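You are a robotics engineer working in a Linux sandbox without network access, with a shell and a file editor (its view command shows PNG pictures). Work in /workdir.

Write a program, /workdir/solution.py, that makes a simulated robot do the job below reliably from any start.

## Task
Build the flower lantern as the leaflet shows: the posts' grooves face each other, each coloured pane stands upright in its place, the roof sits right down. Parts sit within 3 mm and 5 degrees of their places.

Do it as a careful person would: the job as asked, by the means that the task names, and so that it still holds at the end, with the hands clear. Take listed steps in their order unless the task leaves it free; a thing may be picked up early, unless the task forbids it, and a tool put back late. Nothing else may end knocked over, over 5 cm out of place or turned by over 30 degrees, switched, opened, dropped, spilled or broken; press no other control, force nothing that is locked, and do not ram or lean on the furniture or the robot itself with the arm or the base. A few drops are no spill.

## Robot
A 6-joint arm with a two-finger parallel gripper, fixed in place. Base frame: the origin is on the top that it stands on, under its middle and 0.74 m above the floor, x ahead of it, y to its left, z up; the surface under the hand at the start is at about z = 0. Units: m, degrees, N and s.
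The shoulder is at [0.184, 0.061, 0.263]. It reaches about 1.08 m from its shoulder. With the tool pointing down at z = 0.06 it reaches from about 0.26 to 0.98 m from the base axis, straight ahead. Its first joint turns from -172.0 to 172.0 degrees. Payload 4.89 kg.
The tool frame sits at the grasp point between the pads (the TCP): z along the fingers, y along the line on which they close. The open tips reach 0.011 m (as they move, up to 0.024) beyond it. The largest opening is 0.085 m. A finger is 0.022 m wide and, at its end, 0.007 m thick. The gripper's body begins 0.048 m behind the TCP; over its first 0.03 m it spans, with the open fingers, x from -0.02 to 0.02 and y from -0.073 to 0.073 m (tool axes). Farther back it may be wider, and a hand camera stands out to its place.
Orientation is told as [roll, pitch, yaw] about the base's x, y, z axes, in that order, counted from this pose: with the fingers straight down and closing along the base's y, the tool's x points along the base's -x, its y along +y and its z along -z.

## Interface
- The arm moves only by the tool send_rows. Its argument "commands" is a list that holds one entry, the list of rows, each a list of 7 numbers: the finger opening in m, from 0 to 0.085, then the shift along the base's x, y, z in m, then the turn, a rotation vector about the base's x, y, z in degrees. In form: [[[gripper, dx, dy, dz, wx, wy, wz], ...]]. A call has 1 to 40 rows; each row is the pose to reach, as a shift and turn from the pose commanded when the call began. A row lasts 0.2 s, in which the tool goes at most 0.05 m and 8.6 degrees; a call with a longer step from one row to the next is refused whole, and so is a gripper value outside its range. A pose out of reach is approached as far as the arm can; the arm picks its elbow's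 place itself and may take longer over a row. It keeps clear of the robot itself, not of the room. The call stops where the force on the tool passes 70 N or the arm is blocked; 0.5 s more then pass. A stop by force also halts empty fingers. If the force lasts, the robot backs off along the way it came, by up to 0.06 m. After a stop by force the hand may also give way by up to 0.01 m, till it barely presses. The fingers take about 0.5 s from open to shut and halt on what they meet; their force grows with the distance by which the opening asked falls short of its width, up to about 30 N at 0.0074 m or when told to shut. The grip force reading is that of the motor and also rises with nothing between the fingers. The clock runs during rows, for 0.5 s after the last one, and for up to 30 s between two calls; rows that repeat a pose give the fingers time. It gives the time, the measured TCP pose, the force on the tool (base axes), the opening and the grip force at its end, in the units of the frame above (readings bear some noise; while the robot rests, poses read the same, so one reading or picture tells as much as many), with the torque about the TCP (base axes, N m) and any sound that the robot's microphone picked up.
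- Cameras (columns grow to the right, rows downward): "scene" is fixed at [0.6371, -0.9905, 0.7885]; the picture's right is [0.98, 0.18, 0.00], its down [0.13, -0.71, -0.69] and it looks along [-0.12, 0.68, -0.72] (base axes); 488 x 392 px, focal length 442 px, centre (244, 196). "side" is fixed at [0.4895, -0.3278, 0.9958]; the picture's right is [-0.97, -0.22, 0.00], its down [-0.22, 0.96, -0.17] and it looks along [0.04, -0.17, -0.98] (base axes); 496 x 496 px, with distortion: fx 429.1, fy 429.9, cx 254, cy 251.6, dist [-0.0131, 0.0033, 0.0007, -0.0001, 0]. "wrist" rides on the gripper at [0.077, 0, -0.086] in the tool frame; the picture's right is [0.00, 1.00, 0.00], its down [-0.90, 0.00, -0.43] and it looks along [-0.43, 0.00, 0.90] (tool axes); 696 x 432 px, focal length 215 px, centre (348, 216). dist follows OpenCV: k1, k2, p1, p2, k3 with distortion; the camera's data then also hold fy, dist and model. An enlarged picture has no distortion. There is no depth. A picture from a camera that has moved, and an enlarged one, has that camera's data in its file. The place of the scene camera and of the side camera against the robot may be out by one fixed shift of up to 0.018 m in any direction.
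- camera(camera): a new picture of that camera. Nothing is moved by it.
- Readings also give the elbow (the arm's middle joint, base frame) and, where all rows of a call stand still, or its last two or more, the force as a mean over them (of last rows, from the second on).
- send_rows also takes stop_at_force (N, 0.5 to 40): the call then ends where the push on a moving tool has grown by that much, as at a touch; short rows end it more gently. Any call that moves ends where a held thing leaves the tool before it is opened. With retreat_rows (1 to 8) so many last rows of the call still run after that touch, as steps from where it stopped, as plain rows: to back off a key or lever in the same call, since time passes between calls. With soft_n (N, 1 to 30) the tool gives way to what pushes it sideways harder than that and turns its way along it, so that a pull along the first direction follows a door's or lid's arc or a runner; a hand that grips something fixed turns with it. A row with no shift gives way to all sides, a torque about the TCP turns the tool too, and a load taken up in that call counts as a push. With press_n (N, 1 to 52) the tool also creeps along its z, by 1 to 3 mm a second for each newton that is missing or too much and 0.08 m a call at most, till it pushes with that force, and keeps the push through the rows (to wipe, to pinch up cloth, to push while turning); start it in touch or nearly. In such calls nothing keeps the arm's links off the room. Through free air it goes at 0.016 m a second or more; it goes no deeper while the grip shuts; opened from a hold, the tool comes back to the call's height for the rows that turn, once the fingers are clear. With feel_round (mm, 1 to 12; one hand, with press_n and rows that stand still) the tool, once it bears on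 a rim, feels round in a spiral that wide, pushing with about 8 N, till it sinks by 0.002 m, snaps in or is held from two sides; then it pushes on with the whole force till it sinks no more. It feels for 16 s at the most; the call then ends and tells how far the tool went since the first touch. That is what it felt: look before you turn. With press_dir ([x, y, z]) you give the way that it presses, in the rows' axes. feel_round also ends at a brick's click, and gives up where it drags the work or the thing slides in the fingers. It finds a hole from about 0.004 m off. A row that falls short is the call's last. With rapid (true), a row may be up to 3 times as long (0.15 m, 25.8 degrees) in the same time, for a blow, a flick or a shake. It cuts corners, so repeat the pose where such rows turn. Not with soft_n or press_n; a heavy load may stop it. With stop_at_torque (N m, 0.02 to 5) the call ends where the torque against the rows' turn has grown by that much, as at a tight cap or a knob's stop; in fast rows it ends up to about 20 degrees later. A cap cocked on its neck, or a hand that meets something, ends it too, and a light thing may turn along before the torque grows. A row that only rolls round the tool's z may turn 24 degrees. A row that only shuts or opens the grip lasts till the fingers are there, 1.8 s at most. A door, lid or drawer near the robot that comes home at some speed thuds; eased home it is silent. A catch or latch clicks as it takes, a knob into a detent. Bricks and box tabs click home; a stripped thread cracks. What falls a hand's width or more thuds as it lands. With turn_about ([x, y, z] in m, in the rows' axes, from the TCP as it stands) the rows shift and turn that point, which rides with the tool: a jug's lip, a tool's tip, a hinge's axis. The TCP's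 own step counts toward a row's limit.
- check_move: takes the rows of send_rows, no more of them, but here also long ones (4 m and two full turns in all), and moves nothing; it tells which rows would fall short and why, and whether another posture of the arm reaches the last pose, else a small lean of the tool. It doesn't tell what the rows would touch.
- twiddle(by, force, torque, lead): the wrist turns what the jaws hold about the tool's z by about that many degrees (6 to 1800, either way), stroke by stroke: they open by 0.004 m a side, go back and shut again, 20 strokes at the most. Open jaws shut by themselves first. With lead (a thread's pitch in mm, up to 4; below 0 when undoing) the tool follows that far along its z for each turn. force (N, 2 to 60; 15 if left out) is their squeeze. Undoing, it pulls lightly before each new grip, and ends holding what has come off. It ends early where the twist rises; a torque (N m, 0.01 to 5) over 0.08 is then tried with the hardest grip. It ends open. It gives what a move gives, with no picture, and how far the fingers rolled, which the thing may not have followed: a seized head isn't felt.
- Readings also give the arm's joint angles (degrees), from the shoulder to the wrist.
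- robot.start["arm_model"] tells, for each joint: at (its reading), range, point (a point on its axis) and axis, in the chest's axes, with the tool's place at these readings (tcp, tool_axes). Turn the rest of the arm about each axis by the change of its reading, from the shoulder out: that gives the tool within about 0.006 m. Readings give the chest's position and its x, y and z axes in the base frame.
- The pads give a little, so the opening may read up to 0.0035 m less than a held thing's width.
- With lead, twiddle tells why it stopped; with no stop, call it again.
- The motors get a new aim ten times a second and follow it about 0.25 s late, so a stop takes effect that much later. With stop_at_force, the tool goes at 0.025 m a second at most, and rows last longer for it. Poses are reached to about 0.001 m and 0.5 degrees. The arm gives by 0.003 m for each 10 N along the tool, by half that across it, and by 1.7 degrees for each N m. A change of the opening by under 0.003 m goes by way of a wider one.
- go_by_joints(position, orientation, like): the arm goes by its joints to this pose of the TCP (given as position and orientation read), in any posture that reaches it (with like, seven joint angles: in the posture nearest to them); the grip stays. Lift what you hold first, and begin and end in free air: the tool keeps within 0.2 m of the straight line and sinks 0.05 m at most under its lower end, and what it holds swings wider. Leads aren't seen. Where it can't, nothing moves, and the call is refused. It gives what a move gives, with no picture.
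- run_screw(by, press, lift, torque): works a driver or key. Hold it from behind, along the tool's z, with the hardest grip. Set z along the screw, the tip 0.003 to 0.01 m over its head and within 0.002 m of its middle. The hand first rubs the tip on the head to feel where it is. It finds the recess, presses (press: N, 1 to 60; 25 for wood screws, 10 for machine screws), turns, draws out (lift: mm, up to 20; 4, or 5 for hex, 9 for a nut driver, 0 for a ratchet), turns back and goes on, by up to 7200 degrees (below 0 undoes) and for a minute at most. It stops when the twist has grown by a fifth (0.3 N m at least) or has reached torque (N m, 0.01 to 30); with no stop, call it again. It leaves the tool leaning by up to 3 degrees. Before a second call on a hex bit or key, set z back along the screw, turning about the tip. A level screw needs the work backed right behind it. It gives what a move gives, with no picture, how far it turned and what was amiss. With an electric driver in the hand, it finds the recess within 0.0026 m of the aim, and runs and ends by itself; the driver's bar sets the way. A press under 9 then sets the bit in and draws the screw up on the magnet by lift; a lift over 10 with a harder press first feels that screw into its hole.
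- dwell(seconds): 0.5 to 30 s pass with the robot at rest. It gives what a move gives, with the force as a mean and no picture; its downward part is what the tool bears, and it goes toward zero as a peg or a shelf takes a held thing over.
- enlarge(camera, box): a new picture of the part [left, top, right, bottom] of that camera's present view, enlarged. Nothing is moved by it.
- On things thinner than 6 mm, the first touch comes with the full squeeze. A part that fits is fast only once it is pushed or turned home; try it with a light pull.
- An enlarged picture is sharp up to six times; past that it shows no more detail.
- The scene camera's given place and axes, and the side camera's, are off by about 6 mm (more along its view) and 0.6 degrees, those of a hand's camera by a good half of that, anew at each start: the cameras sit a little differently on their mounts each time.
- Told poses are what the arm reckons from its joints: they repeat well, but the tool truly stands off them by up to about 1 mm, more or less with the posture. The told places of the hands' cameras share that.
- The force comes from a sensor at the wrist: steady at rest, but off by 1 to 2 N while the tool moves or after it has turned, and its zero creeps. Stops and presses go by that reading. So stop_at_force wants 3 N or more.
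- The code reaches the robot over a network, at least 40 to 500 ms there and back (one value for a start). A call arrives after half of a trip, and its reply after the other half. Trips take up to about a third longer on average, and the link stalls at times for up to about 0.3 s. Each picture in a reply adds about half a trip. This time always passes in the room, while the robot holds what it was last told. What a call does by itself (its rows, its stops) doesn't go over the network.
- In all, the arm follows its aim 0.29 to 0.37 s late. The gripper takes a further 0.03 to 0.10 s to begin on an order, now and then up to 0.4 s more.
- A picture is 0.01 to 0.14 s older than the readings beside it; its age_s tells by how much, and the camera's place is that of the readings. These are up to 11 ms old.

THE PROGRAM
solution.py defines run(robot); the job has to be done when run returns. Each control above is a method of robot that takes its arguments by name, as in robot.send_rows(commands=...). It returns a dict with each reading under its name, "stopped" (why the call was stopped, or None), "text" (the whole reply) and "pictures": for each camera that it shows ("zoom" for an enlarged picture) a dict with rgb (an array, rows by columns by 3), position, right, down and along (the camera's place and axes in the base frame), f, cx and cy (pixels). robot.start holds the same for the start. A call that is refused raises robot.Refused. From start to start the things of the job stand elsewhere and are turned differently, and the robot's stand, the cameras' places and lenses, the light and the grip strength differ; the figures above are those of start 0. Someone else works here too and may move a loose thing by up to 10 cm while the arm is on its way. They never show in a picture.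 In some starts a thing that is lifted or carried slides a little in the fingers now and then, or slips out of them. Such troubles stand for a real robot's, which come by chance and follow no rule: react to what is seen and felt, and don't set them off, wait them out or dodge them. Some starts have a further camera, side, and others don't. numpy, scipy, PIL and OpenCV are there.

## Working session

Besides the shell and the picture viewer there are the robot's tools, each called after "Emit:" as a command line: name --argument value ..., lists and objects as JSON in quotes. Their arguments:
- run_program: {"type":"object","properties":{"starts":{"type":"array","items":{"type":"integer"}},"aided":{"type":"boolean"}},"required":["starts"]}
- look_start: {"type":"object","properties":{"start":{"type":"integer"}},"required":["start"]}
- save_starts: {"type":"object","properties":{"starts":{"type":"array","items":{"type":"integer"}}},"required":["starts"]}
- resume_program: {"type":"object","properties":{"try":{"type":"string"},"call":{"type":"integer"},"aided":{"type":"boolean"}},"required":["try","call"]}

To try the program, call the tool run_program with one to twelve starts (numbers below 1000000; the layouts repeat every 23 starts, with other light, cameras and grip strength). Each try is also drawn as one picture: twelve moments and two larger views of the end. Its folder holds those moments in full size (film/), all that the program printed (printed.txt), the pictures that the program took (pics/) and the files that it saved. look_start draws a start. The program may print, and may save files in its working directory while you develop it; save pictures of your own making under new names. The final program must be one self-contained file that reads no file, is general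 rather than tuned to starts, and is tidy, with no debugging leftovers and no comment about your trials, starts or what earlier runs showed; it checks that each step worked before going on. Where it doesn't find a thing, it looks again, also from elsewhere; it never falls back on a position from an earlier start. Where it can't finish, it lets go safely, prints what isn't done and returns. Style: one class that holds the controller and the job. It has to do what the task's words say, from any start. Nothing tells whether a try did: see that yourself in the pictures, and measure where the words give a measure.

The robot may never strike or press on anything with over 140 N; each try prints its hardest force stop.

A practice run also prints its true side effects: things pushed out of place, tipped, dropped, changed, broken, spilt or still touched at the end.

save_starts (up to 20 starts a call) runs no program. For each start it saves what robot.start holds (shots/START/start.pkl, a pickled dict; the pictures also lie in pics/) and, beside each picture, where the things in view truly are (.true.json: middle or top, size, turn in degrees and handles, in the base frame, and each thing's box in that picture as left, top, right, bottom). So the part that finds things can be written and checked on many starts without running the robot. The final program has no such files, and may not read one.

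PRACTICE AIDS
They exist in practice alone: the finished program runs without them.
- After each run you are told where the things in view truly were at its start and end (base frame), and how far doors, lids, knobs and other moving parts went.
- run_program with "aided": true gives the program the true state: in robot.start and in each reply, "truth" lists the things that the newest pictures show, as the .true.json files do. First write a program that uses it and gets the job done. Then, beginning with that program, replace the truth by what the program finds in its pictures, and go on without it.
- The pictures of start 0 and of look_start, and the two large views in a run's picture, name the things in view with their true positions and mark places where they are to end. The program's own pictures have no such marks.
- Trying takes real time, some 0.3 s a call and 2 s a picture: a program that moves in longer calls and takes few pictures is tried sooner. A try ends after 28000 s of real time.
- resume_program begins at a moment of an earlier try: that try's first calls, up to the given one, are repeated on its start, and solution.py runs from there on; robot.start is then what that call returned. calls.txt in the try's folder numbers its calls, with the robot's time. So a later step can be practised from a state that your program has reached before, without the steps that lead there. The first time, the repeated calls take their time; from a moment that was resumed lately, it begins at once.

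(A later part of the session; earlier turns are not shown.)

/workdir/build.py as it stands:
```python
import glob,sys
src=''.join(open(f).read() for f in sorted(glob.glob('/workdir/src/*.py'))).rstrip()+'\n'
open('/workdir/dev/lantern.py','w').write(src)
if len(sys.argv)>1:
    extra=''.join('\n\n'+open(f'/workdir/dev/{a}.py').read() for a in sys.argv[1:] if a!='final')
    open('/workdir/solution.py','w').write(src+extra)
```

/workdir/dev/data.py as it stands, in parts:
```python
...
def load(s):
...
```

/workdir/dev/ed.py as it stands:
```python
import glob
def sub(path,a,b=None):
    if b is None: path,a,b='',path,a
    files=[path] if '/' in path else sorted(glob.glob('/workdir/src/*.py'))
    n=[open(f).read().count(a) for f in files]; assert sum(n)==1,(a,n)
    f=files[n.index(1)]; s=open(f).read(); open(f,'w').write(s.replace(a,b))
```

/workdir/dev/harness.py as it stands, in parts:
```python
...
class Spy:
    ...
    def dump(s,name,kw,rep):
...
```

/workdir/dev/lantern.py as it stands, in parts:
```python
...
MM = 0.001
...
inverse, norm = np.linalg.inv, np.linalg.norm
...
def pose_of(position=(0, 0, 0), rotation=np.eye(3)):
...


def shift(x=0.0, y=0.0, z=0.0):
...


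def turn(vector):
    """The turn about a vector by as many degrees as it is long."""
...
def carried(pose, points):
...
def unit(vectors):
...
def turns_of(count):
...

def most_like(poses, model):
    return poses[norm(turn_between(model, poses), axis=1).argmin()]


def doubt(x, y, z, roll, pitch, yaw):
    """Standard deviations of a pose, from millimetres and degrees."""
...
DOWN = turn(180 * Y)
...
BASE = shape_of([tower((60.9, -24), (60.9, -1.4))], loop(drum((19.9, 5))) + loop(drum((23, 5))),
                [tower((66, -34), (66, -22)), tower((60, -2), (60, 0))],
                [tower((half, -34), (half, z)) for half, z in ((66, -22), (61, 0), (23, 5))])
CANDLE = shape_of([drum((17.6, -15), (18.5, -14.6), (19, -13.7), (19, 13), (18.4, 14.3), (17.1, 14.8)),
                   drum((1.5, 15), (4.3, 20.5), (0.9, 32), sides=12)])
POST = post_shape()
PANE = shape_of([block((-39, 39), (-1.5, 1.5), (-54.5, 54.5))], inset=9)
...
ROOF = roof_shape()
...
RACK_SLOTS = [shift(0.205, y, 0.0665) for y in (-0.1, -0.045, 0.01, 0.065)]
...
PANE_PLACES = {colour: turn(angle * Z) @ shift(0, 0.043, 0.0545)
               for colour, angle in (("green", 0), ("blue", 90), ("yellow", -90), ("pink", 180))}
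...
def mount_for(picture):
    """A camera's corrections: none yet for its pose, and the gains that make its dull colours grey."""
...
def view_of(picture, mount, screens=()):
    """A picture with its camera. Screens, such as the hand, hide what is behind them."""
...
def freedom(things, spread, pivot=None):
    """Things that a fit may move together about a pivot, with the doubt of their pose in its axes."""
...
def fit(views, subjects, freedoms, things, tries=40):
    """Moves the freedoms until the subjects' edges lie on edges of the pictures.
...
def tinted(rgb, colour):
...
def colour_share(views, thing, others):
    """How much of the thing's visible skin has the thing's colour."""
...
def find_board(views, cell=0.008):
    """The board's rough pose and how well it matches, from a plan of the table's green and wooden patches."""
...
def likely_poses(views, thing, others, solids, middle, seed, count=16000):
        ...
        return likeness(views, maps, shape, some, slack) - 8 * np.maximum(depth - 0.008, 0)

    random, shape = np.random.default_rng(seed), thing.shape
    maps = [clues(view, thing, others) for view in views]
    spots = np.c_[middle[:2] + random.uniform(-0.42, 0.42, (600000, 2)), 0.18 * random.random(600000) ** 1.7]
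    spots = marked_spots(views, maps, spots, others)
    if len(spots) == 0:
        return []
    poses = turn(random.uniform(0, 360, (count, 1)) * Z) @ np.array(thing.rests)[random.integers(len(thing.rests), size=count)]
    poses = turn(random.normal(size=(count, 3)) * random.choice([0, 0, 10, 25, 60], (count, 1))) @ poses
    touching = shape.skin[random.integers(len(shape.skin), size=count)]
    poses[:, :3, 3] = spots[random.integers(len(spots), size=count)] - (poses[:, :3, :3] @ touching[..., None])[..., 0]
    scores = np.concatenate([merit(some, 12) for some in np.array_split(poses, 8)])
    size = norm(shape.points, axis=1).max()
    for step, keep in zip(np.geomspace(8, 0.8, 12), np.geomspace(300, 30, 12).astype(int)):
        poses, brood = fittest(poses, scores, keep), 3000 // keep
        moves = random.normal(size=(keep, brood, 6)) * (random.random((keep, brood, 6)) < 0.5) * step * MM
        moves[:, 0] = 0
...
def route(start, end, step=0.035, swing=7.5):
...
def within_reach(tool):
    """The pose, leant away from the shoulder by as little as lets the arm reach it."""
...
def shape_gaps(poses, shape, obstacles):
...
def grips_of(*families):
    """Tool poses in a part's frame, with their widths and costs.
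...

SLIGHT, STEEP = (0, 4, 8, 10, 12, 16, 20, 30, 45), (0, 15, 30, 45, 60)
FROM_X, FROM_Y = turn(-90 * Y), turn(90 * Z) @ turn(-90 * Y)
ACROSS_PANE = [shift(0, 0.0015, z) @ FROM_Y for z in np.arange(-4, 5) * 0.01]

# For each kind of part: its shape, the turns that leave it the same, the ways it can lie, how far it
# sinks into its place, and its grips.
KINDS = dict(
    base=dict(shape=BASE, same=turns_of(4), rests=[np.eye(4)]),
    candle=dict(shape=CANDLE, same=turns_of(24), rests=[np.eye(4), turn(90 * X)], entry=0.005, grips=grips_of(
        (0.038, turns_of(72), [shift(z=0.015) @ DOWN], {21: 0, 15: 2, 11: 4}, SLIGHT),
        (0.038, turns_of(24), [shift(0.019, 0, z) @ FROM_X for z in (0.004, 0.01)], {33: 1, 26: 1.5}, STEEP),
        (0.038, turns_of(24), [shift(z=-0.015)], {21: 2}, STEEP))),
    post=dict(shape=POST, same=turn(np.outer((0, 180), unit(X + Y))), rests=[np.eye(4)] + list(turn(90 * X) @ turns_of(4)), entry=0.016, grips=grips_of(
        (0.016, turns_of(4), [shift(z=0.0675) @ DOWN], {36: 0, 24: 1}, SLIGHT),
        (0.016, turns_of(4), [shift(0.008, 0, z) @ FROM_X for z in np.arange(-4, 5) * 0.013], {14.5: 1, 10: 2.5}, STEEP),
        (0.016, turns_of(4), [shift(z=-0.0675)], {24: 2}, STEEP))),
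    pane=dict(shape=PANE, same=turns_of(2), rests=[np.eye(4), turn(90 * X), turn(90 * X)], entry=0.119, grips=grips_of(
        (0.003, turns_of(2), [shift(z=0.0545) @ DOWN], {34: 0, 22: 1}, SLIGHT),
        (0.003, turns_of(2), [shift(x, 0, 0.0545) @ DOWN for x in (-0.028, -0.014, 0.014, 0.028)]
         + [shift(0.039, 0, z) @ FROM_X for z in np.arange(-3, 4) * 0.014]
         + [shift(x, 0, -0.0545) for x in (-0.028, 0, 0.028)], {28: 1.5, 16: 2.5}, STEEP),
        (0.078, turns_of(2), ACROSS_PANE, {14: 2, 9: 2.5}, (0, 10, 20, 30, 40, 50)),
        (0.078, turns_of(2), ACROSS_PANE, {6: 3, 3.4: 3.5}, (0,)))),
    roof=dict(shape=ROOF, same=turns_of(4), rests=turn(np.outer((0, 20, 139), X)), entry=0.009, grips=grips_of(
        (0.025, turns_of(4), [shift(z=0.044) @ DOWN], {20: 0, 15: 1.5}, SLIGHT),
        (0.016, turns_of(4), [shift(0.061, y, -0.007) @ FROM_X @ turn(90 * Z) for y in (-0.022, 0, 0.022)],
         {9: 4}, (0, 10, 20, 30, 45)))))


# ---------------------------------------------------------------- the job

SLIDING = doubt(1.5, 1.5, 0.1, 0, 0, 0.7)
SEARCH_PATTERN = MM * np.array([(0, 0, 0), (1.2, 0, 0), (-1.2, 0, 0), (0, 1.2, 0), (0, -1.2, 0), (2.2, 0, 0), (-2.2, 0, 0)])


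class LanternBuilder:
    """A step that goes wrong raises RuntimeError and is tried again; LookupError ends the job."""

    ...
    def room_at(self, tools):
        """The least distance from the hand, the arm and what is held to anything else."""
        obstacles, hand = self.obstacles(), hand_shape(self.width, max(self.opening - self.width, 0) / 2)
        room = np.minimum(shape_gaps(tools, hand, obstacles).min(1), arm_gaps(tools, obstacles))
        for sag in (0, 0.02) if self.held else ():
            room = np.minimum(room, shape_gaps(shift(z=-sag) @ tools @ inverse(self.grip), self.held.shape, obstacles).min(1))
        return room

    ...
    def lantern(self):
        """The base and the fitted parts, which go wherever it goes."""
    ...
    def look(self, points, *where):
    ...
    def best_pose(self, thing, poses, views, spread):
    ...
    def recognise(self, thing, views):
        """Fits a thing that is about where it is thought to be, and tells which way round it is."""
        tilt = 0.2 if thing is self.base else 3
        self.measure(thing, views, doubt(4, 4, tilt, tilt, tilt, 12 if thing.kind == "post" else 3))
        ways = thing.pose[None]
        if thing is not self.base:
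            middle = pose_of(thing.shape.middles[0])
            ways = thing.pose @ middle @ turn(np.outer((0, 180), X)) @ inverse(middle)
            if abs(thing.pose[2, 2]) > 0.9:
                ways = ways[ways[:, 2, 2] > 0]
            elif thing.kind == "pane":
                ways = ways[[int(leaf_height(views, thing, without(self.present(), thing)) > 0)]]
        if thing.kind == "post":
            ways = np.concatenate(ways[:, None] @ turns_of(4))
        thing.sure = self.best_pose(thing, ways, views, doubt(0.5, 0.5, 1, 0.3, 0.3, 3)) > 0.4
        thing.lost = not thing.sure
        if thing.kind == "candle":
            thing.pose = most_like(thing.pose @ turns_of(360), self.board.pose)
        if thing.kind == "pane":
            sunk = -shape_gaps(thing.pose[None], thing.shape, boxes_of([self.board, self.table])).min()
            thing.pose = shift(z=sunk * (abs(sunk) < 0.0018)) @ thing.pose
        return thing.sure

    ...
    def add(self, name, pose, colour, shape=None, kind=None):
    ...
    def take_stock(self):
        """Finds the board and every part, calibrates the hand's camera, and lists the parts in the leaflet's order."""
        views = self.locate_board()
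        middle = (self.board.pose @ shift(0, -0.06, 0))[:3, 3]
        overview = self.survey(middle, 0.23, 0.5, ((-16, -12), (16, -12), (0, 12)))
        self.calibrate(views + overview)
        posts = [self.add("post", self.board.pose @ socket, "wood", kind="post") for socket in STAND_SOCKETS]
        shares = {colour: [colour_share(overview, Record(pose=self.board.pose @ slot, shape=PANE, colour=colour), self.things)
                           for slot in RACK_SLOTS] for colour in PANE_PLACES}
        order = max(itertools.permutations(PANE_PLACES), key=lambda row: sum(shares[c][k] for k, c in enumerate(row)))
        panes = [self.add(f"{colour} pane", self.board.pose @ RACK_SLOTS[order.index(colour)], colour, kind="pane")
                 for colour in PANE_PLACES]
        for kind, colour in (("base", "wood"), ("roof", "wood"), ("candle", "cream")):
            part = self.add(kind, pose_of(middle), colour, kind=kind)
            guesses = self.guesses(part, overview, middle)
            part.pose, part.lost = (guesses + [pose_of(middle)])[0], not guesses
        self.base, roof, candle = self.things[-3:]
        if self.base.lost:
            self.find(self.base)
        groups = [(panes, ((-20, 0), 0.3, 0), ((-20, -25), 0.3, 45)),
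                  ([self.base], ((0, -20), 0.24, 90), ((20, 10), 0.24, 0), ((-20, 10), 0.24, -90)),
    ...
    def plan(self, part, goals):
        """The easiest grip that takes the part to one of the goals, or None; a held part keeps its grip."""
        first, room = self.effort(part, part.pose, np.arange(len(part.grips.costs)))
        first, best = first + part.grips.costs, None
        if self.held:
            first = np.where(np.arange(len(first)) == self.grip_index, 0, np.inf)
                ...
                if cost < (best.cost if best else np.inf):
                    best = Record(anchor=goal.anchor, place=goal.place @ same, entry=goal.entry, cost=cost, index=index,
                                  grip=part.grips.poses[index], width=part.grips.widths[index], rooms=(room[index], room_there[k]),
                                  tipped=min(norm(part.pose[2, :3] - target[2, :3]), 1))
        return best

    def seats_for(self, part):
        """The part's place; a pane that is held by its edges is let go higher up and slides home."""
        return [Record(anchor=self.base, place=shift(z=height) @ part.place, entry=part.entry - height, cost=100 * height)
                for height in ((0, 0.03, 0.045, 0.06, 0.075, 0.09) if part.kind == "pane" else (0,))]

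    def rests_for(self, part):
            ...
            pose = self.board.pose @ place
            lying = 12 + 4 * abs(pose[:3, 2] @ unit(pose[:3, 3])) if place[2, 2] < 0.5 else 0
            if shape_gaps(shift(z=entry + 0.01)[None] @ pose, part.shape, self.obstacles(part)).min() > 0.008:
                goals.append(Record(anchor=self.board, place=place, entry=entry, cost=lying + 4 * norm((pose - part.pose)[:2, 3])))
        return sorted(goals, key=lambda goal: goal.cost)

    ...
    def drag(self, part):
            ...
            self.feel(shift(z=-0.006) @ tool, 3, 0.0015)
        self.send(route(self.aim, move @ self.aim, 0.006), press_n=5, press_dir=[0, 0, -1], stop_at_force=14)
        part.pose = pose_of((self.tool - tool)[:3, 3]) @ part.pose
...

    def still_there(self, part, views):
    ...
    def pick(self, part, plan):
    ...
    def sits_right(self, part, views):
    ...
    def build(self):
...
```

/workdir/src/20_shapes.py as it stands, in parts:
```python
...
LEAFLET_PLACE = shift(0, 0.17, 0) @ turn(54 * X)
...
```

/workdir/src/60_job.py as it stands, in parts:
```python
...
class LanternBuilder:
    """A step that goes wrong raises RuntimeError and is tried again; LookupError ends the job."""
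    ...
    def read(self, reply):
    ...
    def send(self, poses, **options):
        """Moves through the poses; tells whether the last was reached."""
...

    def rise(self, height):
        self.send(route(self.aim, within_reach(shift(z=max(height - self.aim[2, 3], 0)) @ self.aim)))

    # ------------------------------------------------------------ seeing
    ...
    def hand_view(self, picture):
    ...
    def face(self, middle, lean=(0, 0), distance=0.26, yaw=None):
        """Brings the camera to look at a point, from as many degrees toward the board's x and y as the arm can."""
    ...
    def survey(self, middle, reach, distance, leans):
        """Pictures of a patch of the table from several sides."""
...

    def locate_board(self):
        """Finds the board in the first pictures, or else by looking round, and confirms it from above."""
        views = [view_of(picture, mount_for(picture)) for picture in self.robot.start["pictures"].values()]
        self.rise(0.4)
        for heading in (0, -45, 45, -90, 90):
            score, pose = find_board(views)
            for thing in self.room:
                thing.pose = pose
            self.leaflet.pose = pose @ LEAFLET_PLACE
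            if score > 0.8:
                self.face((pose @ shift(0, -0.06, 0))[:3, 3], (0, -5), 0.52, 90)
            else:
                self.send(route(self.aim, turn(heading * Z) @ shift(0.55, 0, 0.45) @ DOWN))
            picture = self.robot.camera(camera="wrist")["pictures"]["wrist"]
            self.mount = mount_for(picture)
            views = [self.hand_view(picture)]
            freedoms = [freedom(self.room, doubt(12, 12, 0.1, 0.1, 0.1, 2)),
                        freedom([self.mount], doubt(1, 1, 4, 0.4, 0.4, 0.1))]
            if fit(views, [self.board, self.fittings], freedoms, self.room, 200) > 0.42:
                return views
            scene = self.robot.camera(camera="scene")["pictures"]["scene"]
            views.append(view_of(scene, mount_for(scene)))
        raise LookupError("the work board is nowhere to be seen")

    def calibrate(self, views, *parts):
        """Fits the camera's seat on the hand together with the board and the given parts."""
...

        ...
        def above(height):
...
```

View /tmp/a.png

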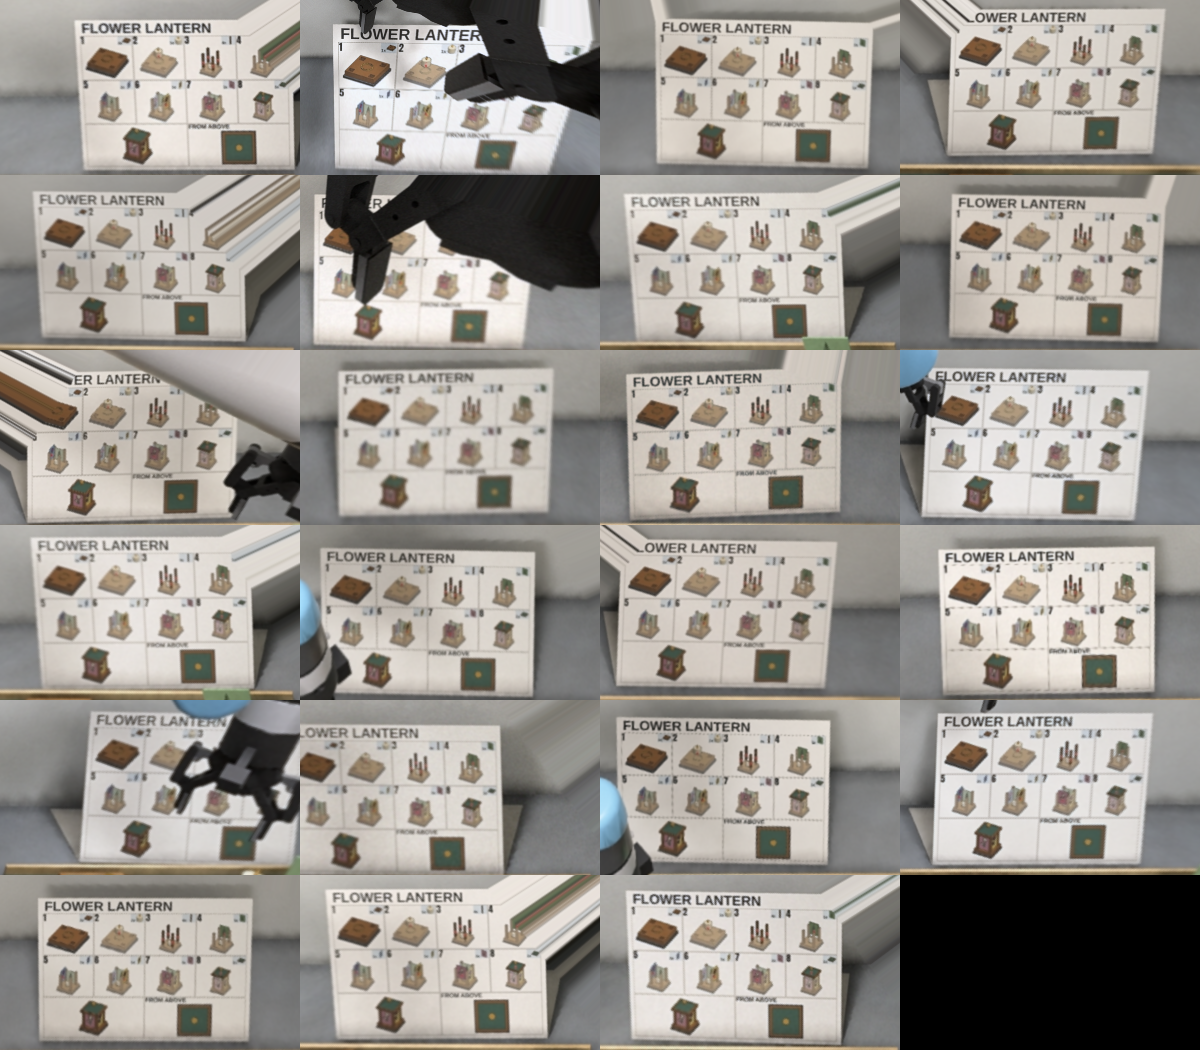

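```bash
cd /workdir && cp -r src /tmp/src_022 && cat > /tmp/e.py <<'E'
from ed import sub
s=open('/workdir/src/60_job.py').read()
a=s.index('    def locate_board(self):');b=s.index('    def calibrate(self')
sub(s[a:b],'''    def locate_board(self):
        """Finds the board, if need be from where the scene camera looks, and confirms it from above."""
        pictures = self.robot.start["pictures"]
        for height in (0.4, 0.45, 0.5):
            score, pose = find_board([view_of(picture, mount_for(picture)) for picture in pictures.values()])
            for thing in self.room:
                thing.pose = pose
            self.leaflet.pose = pose @ LEAFLET_PLACE
            self.rise(height)
            if score > 0.8:
                self.glide(*(pose @ shift(-0.15, -0.06))[:2, 3], self.aim[2, 3])
                self.face((pose @ shift(0, -0.06))[:3, 3], (0, -5), height + 0.12, 90)
            else:
                eye, sight = (np.array(pictures["scene"][key]) for key in ("position", "along"))
                self.glide(*(eye - sight * eye[2] / sight[2])[:2], self.aim[2, 3])
            pictures = {name: self.robot.camera(camera=name)["pictures"][name] for name in ("scene", "wrist")}
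            self.mount = mount_for(pictures["wrist"])
            views = [self.hand_view(pictures["wrist"])]
            freedoms = [freedom(self.room, doubt(12, 12, 0.1, 0.1, 0.1, 2)),
                        freedom([self.mount], doubt(1, 1, 4, 0.4, 0.4, 0.1))]
            if fit(views, [self.board, self.fittings], freedoms, self.room, 200) > 0.42:
                return views
        raise LookupError("the work board is nowhere to be seen")

''')
sub('''    def rise(self, height):
        self.send(route(self.aim, within_reach(shift(z=max(height - self.aim[2, 3], 0)) @ self.aim)))
''','''    def glide(self, *position):
        """Moves straight to the position without turning the hand."""
        self.send(route(self.aim, within_reach(pose_of(position, self.aim[:3, :3]))))

    def rise(self, height):
        self.glide(*self.aim[:2, 3], max(height, self.aim[2, 3]))
''')
E
./p /tmp/e.py && python build.py && cat > /tmp/s.py <<'E'
# kinematic dry run: every start pose x board pose, and every survey place
from stored import *
import pickle,glob
class K:
    Refused=KeyError
    def __init__(s,start): s.start=start; s.T=pose_of(start['position'],Rotation.from_euler('xyz',start['orientation'],degrees=True).as_matrix()); s.path=[]
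    def send_rows(s,commands,**k):
        T0=s.T.copy();prev=np.zeros(7)
        for r in commands[0]:
            r=np.array(r);s.T=pose_of(T0[:3,3]+r[1:4],(turn(r[4:])@T0)[:3,:3]);s.path.append(s.T@DOWN)
        return dict(position=s.T[:3,3],orientation=Rotation.from_matrix(s.T[:3,:3]).as_euler('xyz',degrees=True),gripper_width=.085,stopped=None,text='')
boards={}
for f in sorted(glob.glob('shots/*/start.pkl'),key=lambda f:int(f.split('/')[1]))[:23]:
    s=pickle.load(open(f,'rb'))
    boards[f.split('/')[1]]=find_board([view_of(p,mount_for(p)) for p in s['pictures'].values()])[1]
pickle.dump(boards,open('/tmp/boards.pkl','wb'))
for n,B in boards.items():
    bad=[]
    def mk(p):
        j=LanternBuilder(K(dict(position=p,orientation=[0,0,0],gripper_width=.085)))
        for t in j.room:t.pose=B
        j.leaflet.pose=B@LEAFLET_PLACE;j.snap=lambda *a:None
        return j
    for ang in (-95,-88,-60,-30,0,10,20):
      for r in (.42,.52,.64):
        p=[r*np.cos(np.radians(ang)),r*np.sin(np.radians(ang)),.3]
        if carried(inverse(B),np.array([p]))[0,1]>.335: continue
        j=mk(p)
        try:
            j.rise(.4);j.glide(*(B@shift(-.15,-.06))[:2,3],j.aim[2,3]);j.face((B@shift(0,-.06))[:3,3],(0,-5),.52,90)
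        except RuntimeError as e: bad.append((ang,r,str(e)))
    j=mk([.4,-.36,.4])
    for m in [(0, -0.05, 0), (-0.27, -0.1, 0), (0, -0.3, 0), (0.27, -0.1, 0), (-0.3, 0.15, 0), (0, 0.08, 0)]:
        for lean in ((-18, -12), (18, -12), (18, 12), (-18, 12)):
            try: j.survey(carried(B,np.array([m]))[0],.17,.42,(lean,))
            except RuntimeError as e: bad.append((m,lean,str(e)))
    print(n,bad)
E
time ./p /tmp/s.py
```

```text
0 []
1 []
2 []
3 []
4 []
5 []
6 []
7 []
8 []
9 []
10 []
11 []
12 []
13 []
14 []
15 []
16 []
17 []
18 []
19 []
20 []
21 []
22 []
real	0m33.322s
user	0m32.666s
sys	0m0.320s
```

```bash
cd /workdir && python dev/stats.py 022; tail -22 runs/022_start336/log.txt | cut -c1-220; cat dev/pics.py
```

```text
330 base 1.00 still 1.00 sits 1.00 rec 1.00 <Not done, because there is no clea>
331 base 0.65 still 0.68 sits 0.56 rec 0.69 c2 p2 p2 p2 p2 g2 b2 y2 p2 r2 <The lantern is built.>
332 base 0.51 still 0.62 sits 0.60 rec 0.63 c2 p2 p2 p2 p2 g2 b2 y2 p2 r2 <The lantern is built.>
333 base 0.65 still 0.67 sits 0.68 rec 0.70 c2 p2 p2 p2 p2 g2 b2 y2 p2 r2 <The lantern is built.>
334 base 0.56 still 0.69 sits 0.64 rec 0.70 c2 p2 p2 p2 p2 g2 b2 y2 p2 r2 <The lantern is built.>
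335 base 0.44 still 0.65 sits 0.56 rec 0.66 c2 p2 p2 p2 p4 g2 b2 y2 p2 <roof: it slipped out of the finger> r2 <The lantern is built.>
336 base 0.40 still 0.62 sits 0.63 rec 0.61 c2 p2 p2 p2 p2 g2(8) b2 y2 p2 r3 <The lantern is built.>
337 base 0.37 still 0.66 sits 0.57 rec 0.64 c2 p2 p2 p2 p2 g2 b3 y3 p2 r3 <The lantern is built.>
338 base 0.63 still 0.66 sits 0.60 rec 0.69 c2 p2(5) p2 p2 p2 g2 b2 y2 p2 r2 <The lantern is built.>
339 base 0.34 still 0.68 sits 0.67 rec 0.54 <candle: it is no longer where it w> c2 p2 p2 p2 p4 g2 b2 y2 p2 r3 <The lantern is built.>
340 base 0.50 still 0.61 sits 0.60 rec 0.62 c2 p2 p2 p2 p2 g2 b2 y2(4) p2 r2 <The lantern is built.>
341 base 0.41 still 0.66 sits 0.64 rec 0.55 c2 p2 p2 p2 p2 g2 b2 y2 p2 r3 <The lantern is built.>
#246 still_there pink pane [204.8  10.   66.4] [ 0.  -0.1 -0. ] [0.85 0.82] 
#248 still_there pink pane [204.9  10.   66.1] [ 0.  -0.1 -0.1] [0.78 0.83] 
#252 pick pink pane w 0.0029 grip [ -0.   0. -45.] [0. 0. 0.] 
#256 check_hold 0.57 0.83 grip [  0.6   0.1 -44.5] [-0.1 -0.1 -0.3] off [  0.3  -0.5 159.3] [ 0.   0.1 -0.2] 
#261 check_hold 0.57 0.81 grip [  0.4  -0.2 -44.5] [-0.1 -0.1 -0.2] off [ -0.7   0.1 129.9] [ 0.   0.  -0.1] 
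   #265 stopped in row 5: the force on the tool changed by as much a [] [0.5307, -0.4583, 0.1421] 455.7
#267 put pink pane off [0.1 0.4 0.4] [ 0.  -0.1 -0.1] 
#271 sits_right pink pane True [0.73 0.73] off [-0.  -0.2  0.8] [  -0.    -0.  -179.9] base [  0.  -54.8  42.5] [ 0.  -0.1 -0.1] 
#277 recognise roof True [-140.1   72.3   24.1] [-0.1 -0.  90. ] [0.79] 
#277 plan_from roof cost 0.0 w 0.025 rooms [10. 10.] pick [  0.   0. -45.] to base [  0.    0.  125.3] [ 0.  0. 90.] lean 0 
#279 still_there roof [-139.7   72.1   23.5] [-0.1 -0.  90. ] [0.87 0.86] 
#281 still_there roof [-139.7   72.2   23.4] [-0.1 -0.  90. ] [0.8  0.79] 
#285 pick roof w 0.0248 grip [ -0.   -0.  -48.2] [ 0.  0. 90.] 
#289 check_hold 0.40 0.83 grip [ -0.7   0.5 -47.2] [-0.1 -0.1 90. ] off [ 0.1  0.9 49.7] [ 0.   0.2 -0.1] 
#295 recognise base True [ -0.3 -55.   42.9] [ 0.  -0.1 -0. ] [0.61] 
#299 check_hold 0.59 0.82 grip [  0.1   0.7 -47.4] [-0.6 -0.  89.9] off [-0.8  0.3 48.6] [-0.4  0.5 -0.1] 
#304 check_hold 0.43 0.81 grip [  0.    0.2 -47.7] [-0.5 -0.1 89.9] off [-0.6  0.3 19.8] [-0.1  0.1 -0.1] 
   #308 stopped in row 5: the force on the tool changed by as much a [] [0.5617, -0.4291, 0.2154] 520.7
#310 put roof off [-0.3 -0.3 -0.7] [-0.   0.1 -0.1] 
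#314 sits_right roof True [0.78 0.78] off [ 0.3 -0.1 -0.2] [-0.  -0.  90.1] base [ -0.1 -55.1  42.9] [ 0.  -0.1 -0.2] 
The lantern is built.
cpu 29
"""pics.py RUN n1 n2 ... -> /tmp/a.png"""
import sys;sys.path.insert(0,'/workdir/dev')
from show import *
from replay import *
import glob
d=sys.argv[1]
if not d.startswith('runs'): d=sorted(glob.glob('/workdir/runs/*start'+d))[-1]
c=calls(d)
ns=[int(a) for a in sys.argv[2:]]
ims=[]
for n in ns:
    while not c[n][2]['pictures']: n-=1
    im=list(c[n][2]['pictures'].values())[0]['rgb'].copy(); cv2.putText(im,str(n),(5,25),0,.8,(255,0,0),2); ims.append(im)
sheet(ims,'/tmp/a.png',2 if len(ims)<=4 else 3,1 if len(ims)<=4 else .66)
```

```bash
cd /workdir && grep -n "check_hold 0.3" runs/022_start33[79]/log.txt | cut -c1-120; python dev/pics.py 336 287 289 299 304
```

```text
runs/022_start337/log.txt:103:#295 check_hold 0.37 0.82 grip [ -0.4  -0.4 -47.8] [  0.2   0.1 -89.8] off [ 0.8  1.  48.9
runs/022_start339/log.txt:112:#326 check_hold 0.34 0.82 grip [ -0.7  -0.4 -48.1] [ -0.1  -0.2 -90. ] off [ 0.2 -0.1 49. 
```

View /tmp/a.png

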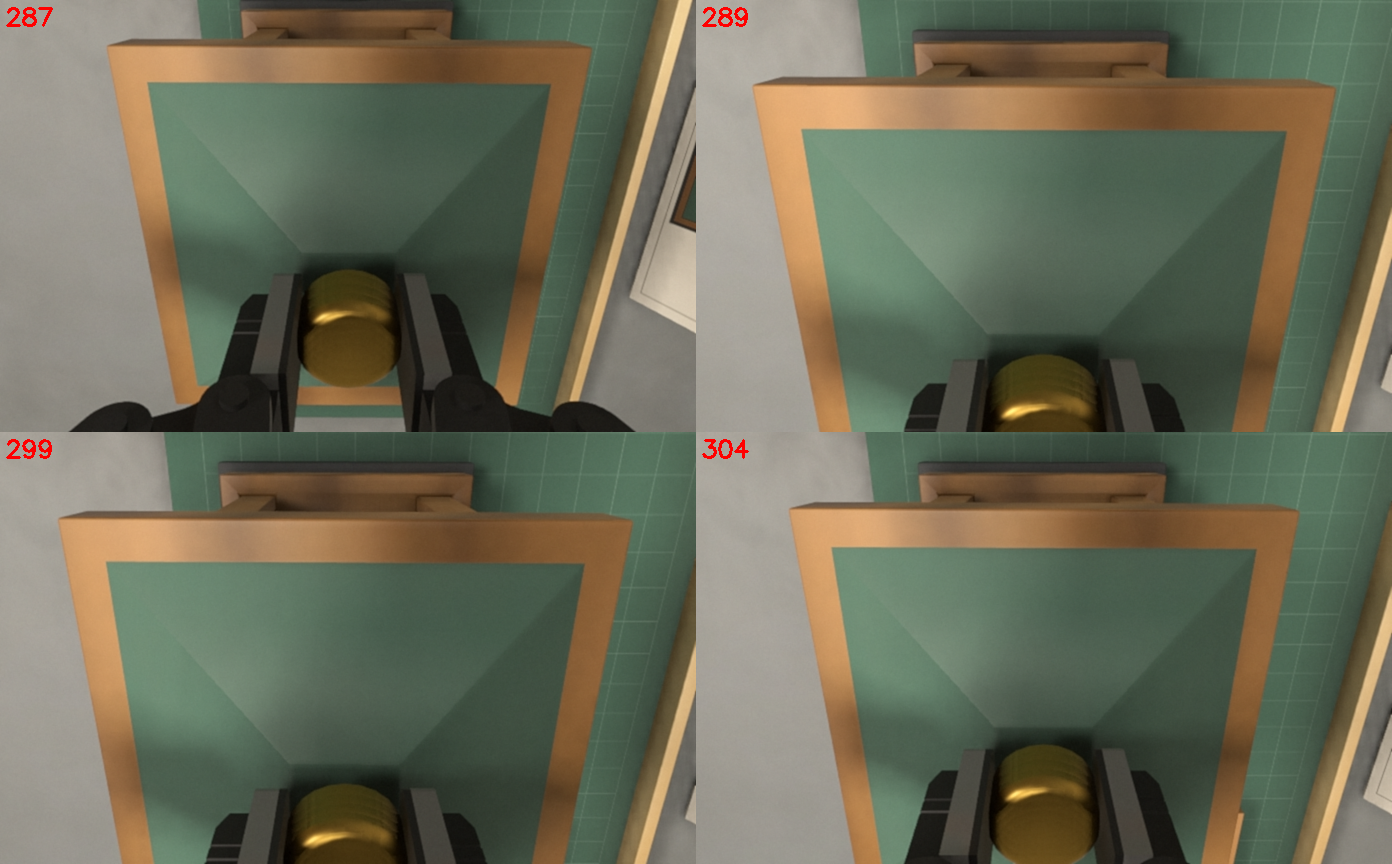

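```bash
cd /workdir && cat > /tmp/e.py <<'E'
from ed import sub
sub('''    poses = turn(random.uniform(0, 360, (count, 1)) * Z) @ np.array(thing.rests)[random.integers(len(thing.rests), size=count)]
''','''    poses = turn(random.uniform(0, 360, (count, 1)) * Z) @ thing.rests[random.integers(len(thing.rests), size=count)]
''')
s=open('/workdir/src/50_arm.py').read()
a=s.index('SLIGHT, STEEP =')
sub(s[a:],'''SLIGHT, STEEP = (0, 4, 8, 10, 12, 16, 20, 30, 45), (0, 15, 30, 45, 60)
FROM_X, FROM_Y = turn(-90 * Y), turn(90 * Z) @ turn(-90 * Y)
ALONG_POST = [shift(0.008, 0, z) @ FROM_X for z in np.arange(-4, 5) * 0.013]
ACROSS_PANE = [shift(0, 0.0015, z) @ FROM_Y for z in np.arange(-4, 5) * 0.01]
ROUND_PANE = ([shift(x, 0, 0.0545) @ DOWN for x in (-0.028, -0.014, 0.014, 0.028)]
              + [shift(0.039, 0, z) @ FROM_X for z in np.arange(-3, 4) * 0.014]
              + [shift(x, 0, -0.0545) for x in (-0.028, 0, 0.028)])
ROOF_RIM = [shift(0.061, y, -0.007) @ FROM_X @ turn(90 * Z) for y in (-0.022, 0, 0.022)]

CANDLE_GRIPS = grips_of(
    (0.038, turns_of(72), [shift(z=0.015) @ DOWN], {21: 0, 15: 2, 11: 4}, SLIGHT),
    (0.038, turns_of(24), [shift(0.019, 0, z) @ FROM_X for z in (0.004, 0.01)], {33: 1, 26: 1.5}, STEEP),
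    (0.038, turns_of(24), [shift(z=-0.015)], {21: 2}, STEEP))
POST_GRIPS = grips_of(
    (0.016, turns_of(4), [shift(z=0.0675) @ DOWN], {36: 0, 24: 1}, SLIGHT),
    (0.016, turns_of(4), ALONG_POST, {14.5: 1, 10: 2.5}, STEEP),
    (0.016, turns_of(4), [shift(z=-0.0675)], {24: 2}, STEEP))
PANE_GRIPS = grips_of(
    (0.003, turns_of(2), [shift(z=0.0545) @ DOWN], {34: 0, 22: 1}, SLIGHT),
    (0.003, turns_of(2), ROUND_PANE, {28: 1.5, 16: 2.5}, STEEP),
    (0.078, turns_of(2), ACROSS_PANE, {14: 2, 9: 2.5}, (0, 10, 20, 30, 40, 50)),
    (0.078, turns_of(2), ACROSS_PANE, {6: 3, 3.4: 3.5}, (0,)))
ROOF_GRIPS = grips_of(
    (0.025, turns_of(4), [shift(z=0.044) @ DOWN], {20: 0, 15: 1.5}, SLIGHT),
    (0.016, turns_of(4), ROOF_RIM, {9: 4}, (0, 10, 20, 30, 45)))

# For each kind of part: its shape, the turns that leave it the same, the ways it can lie, how far it
# sinks into its place, and its grips.
KINDS = dict(
    base=dict(shape=BASE, same=turns_of(4), rests=tilts(0)),
    candle=dict(shape=CANDLE, same=turns_of(24), rests=tilts(0, 90), entry=0.005, grips=CANDLE_GRIPS),
    post=dict(shape=POST, same=turn(np.outer((0, 180), unit(X + Y))), rests=np.r_[tilts(0), tilts(90) @ turns_of(4)],
              entry=0.016, grips=POST_GRIPS),
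    pane=dict(shape=PANE, same=turns_of(2), rests=tilts(0, 90, 90), entry=0.119, grips=PANE_GRIPS),
    roof=dict(shape=ROOF, same=turns_of(4), rests=tilts(0, 20, 139), entry=0.009, grips=ROOF_GRIPS))

''')
sub('''def most_like(poses, model):''','''def tilts(*angles):
    return turn(np.outer(angles, X))


def most_like(poses, model):''')
sub("ways = thing.pose @ middle @ turn(np.outer((0, 180), X)) @ inverse(middle)","ways = thing.pose @ middle @ tilts(0, 180) @ inverse(middle)")
sub("SEARCH_PATTERN = MM * np.array([(0, 0, 0), (1.2, 0, 0), (-1.2, 0, 0), (0, 1.2, 0), (0, -1.2, 0), (2.2, 0, 0), (-2.2, 0, 0)])",
    "SEARCH_PATTERN = MM * np.array([0 * X, 1.2 * X, -1.2 * X, 1.2 * Y, -1.2 * Y, 2.2 * X, -2.2 * X])")
sub('''            room = np.minimum(room, shape_gaps(shift(z=-sag) @ tools @ inverse(self.grip), self.held.shape, obstacles).min(1))
''','''            load = shift(z=-sag) @ tools @ inverse(self.grip)
            room = np.minimum(room, shape_gaps(load, self.held.shape, obstacles).min(1))
''')
sub('''        shares = {colour: [colour_share(overview, Record(pose=self.board.pose @ slot, shape=PANE, colour=colour), self.things)
                           for slot in RACK_SLOTS] for colour in PANE_PLACES}
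        order = max(itertools.permutations(PANE_PLACES), key=lambda row: sum(shares[c][k] for k, c in enumerate(row)))
        panes = [self.add(f"{colour} pane", self.board.pose @ RACK_SLOTS[order.index(colour)], colour, kind="pane")
                 for colour in PANE_PLACES]
''','''        panes = self.add_panes(overview)
''')
sub('''    def locate_board(self):''','''    def add_panes(self, views):
        """Puts each colour in that slot of the rack where it shows."""
        slots = self.board.pose @ RACK_SLOTS
        shares = {colour: [colour_share(views, Record(pose=slot, shape=PANE, colour=colour), self.things)
                           for slot in slots] for colour in PANE_PLACES}
        order = max(itertools.permutations(PANE_PLACES), key=lambda row: sum(shares[c][k] for k, c in enumerate(row)))
        return [self.add(f"{colour} pane", slots[order.index(colour)], colour, kind="pane") for colour in PANE_PLACES]

    def locate_board(self):''')
sub('''                    best = Record(anchor=goal.anchor, place=goal.place @ same, entry=goal.entry, cost=cost, index=index,
                                  grip=part.grips.poses[index], width=part.grips.widths[index], rooms=(room[index], room_there[k]),
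                                  tipped=min(norm(part.pose[2, :3] - target[2, :3]), 1))
''','''                    best = Record(anchor=goal.anchor, place=goal.place @ same, entry=goal.entry, cost=cost,
                                  index=index, grip=part.grips.poses[index], width=part.grips.widths[index],
                                  rooms=(room[index], room_there[k]),
                                  tipped=min(norm(part.pose[2, :3] - target[2, :3]), 1))
''')
sub('''        return [Record(anchor=self.base, place=shift(z=height) @ part.place, entry=part.entry - height, cost=100 * height)
                for height in ((0, 0.03, 0.045, 0.06, 0.075, 0.09) if part.kind == "pane" else (0,))]
''','''        return [Record(anchor=self.base, place=shift(z=up) @ part.place, entry=part.entry - up, cost=100 * up)
                for up in ((0, 0.03, 0.045, 0.06, 0.075, 0.09) if part.kind == "pane" else (0,))]
''')
sub('''            lying = 12 + 4 * abs(pose[:3, 2] @ unit(pose[:3, 3])) if place[2, 2] < 0.5 else 0
''','''            cost = 4 * norm((pose - part.pose)[:2, 3])
            if place[2, 2] < 0.5:
                cost += 12 + 4 * abs(pose[:3, 2] @ unit(pose[:3, 3]))
''')
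sub("entry=entry, cost=lying + 4 * norm((pose - part.pose)[:2, 3])))","entry=entry, cost=cost))")
sub("press_n=5, press_dir","press_n=3 + part.tries, press_dir")
E
./p /tmp/e.py; python build.py; awk 'length>120{print FILENAME": "FNR": "length}' src/*.py; python -m pyflakes dev/lantern.py 2>&1 | head; python - <<'E'
import re,ast
s=open('/workdir/dev/lantern.py').read()
t=ast.parse(s)
names=set()
for n in ast.walk(t):
    if isinstance(n,(ast.FunctionDef,)): names.add(n.name)
    if isinstance(n,ast.Name) and isinstance(n.ctx,ast.Store): names.add(n.id)
    if isinstance(n,ast.keyword) and n.arg: names.add(n.arg)
    if isinstance(n,ast.arg): names.add(n.arg)
print([n for n in names if len(re.findall(r'\b'+n+r'\b',s))<2])
for f in ast.walk(t):
    if isinstance(f,ast.FunctionDef):
        st={n.id for n in ast.walk(f) if isinstance(n,ast.Name) and isinstance(n.ctx,ast.Store)}|{a.arg for a in f.args.args}
        ld={n.id for n in ast.walk(f) if isinstance(n,ast.Name) and isinstance(n.ctx,ast.Load)}
        if st-ld-{'_'}: print(f.name,st-ld)
print([f.name for f in ast.walk(t) if isinstance(f,ast.FunctionDef) and not ast.get_docstring(f) and f.end_lineno-f.lineno>3])
E
```

```text
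src/40_search.py: 45: 122
src/60_job.py: 316: 124
src/60_job.py: 325: 121
src/60_job.py: 386: 121
src/60_job.py: 408: 122
src/60_job.py: 493: 126
src/60_job.py: 529: 123
python3.13: No module named pyflakes
['press_dir', 'commands', '__init__', 'atol', 'L2gradient', 'return_index', 'borderMode', 'press_n', 'run']
['pose_of', 'tinted', 'route', '__init__', 'read', 'look', 'best_pose', 'add', 'still_there', 'pick', 'sits_right', 'build']
```

```bash
cd /workdir && cat > /tmp/e.py <<'E'
from ed import sub
sub('''        local = patch @ turn(angle * Z)[:3, :3]
        board, wider, fittings = ((np.abs(local[:, :, None] - shape.middles) < shape.halves + grow)[..., :2].all(3).any(2)
''','''        local = patch[:, :, None] @ turn(angle * Z)[:3, :3]
        board, wider, fittings = ((np.abs(local - shape.middles) < shape.halves + grow)[..., :2].all(3).any(2)
''')
sub("itertools.product(set(widths), ((0, 0), (0.02, 0), (0.04, 0), (0.04, 0.035), (0.04, 0.08))):","itertools.product(set(widths), RETREAT):")
sub("SEARCH_PATTERN = MM","RETREAT = ((0, 0), (0.02, 0), (0.04, 0), (0.04, 0.035), (0.04, 0.08))  # the open hand's way: off the part, and up\nSEARCH_PATTERN = MM")
sub('''                room[live] = np.minimum(room[live], np.where(fits, (shape_gaps(moved, hand, others) - spare).min(1), -1))
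''','''                clear = (shape_gaps(moved, hand, others) - spare).min(1)
                room[live] = np.where(fits, np.minimum(room[live], clear), -1)
''')
sub('''        for length, way in itertools.product((0.03, 0.06, 0.09, 0.12, 0.16), (self.board.pose @ turns_of(24))[:, :3, 0]):
''','''        ways = (self.board.pose @ turns_of(24))[:, :3, 0]
        for length, way in itertools.product((0.03, 0.06, 0.09, 0.12, 0.16), ways):
''')
sub('''        self.send(route(self.aim, move @ self.aim, 0.006), press_n=3 + part.tries, press_dir=[0, 0, -1], stop_at_force=14)
''','''        self.send(route(self.aim, move @ self.aim, 0.006), stop_at_force=14,
                  press_n=3 + part.tries, press_dir=[0, 0, -1])
''')
sub('''            for height, step in ((plan.entry + 0.003, 0.004), (plan.entry - 0.006, 0.0015), (0.003, 0.004), (-0.004, 0.0015)):
''','''            for height, step in zip((plan.entry + 0.003, plan.entry - 0.006, 0.003, -0.004), 2 * (0.004, 0.0015)):
''')
sub('''def route(start, end, step=0.035, swing=7.5):
''','''def route(start, end, step=0.035, swing=7.5):
    """Tool poses from the start to the end, no more than the step and the swing apart."""
''')
sub('''def tinted(rgb, colour):
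''','''def tinted(rgb, colour):
    """Which pixels have the named colour."""
''')
sub('''    def look(self, points, *where):
''','''    def look(self, points, *where):
        """Faces the points and takes their picture."""
''')
sub('''    def best_pose(self, thing, poses, views, spread):
''','''    def best_pose(self, thing, poses, views, spread):
        """Fits the thing from each of the poses, keeps the best and gives its score."""
''')
sub('''    def add(self, name, pose, colour, shape=None, kind=None):
''','''    def add(self, name, pose, colour, shape=None, kind=None):
        """Enters a thing in the model of the room; its haunts are poses to try first should it get lost."""
''')
sub('''    def still_there(self, part, views):
''','''    def still_there(self, part, views):
        """Checks on the way down to a part that nobody has moved it, and refines its pose."""
''')
sub('''    def pick(self, part, plan):
''','''    def pick(self, part, plan):
        """Takes the part with the planned grip and lifts it a little."""
''')
sub('''    def sits_right(self, part, views):
''','''    def sits_right(self, part, views):
        """Whether the views show the part that was just let go in its place."""
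''')
sub('''    def build(self):
''','''    def build(self):
        """Does the job, always working on the first part that is not yet in its place."""
''')
sub("        except (LookupError, RuntimeError, self.robot.Refused) as trouble:","        except (LookupError, RuntimeError, ValueError, self.robot.Refused) as trouble:")
E
./p /tmp/e.py; python build.py harness; awk 'length>120{print FILENAME": "FNR": "length}' src/*.py; ./p -c "import lantern"
```

```text
src/60_job.py: 539: 123
```

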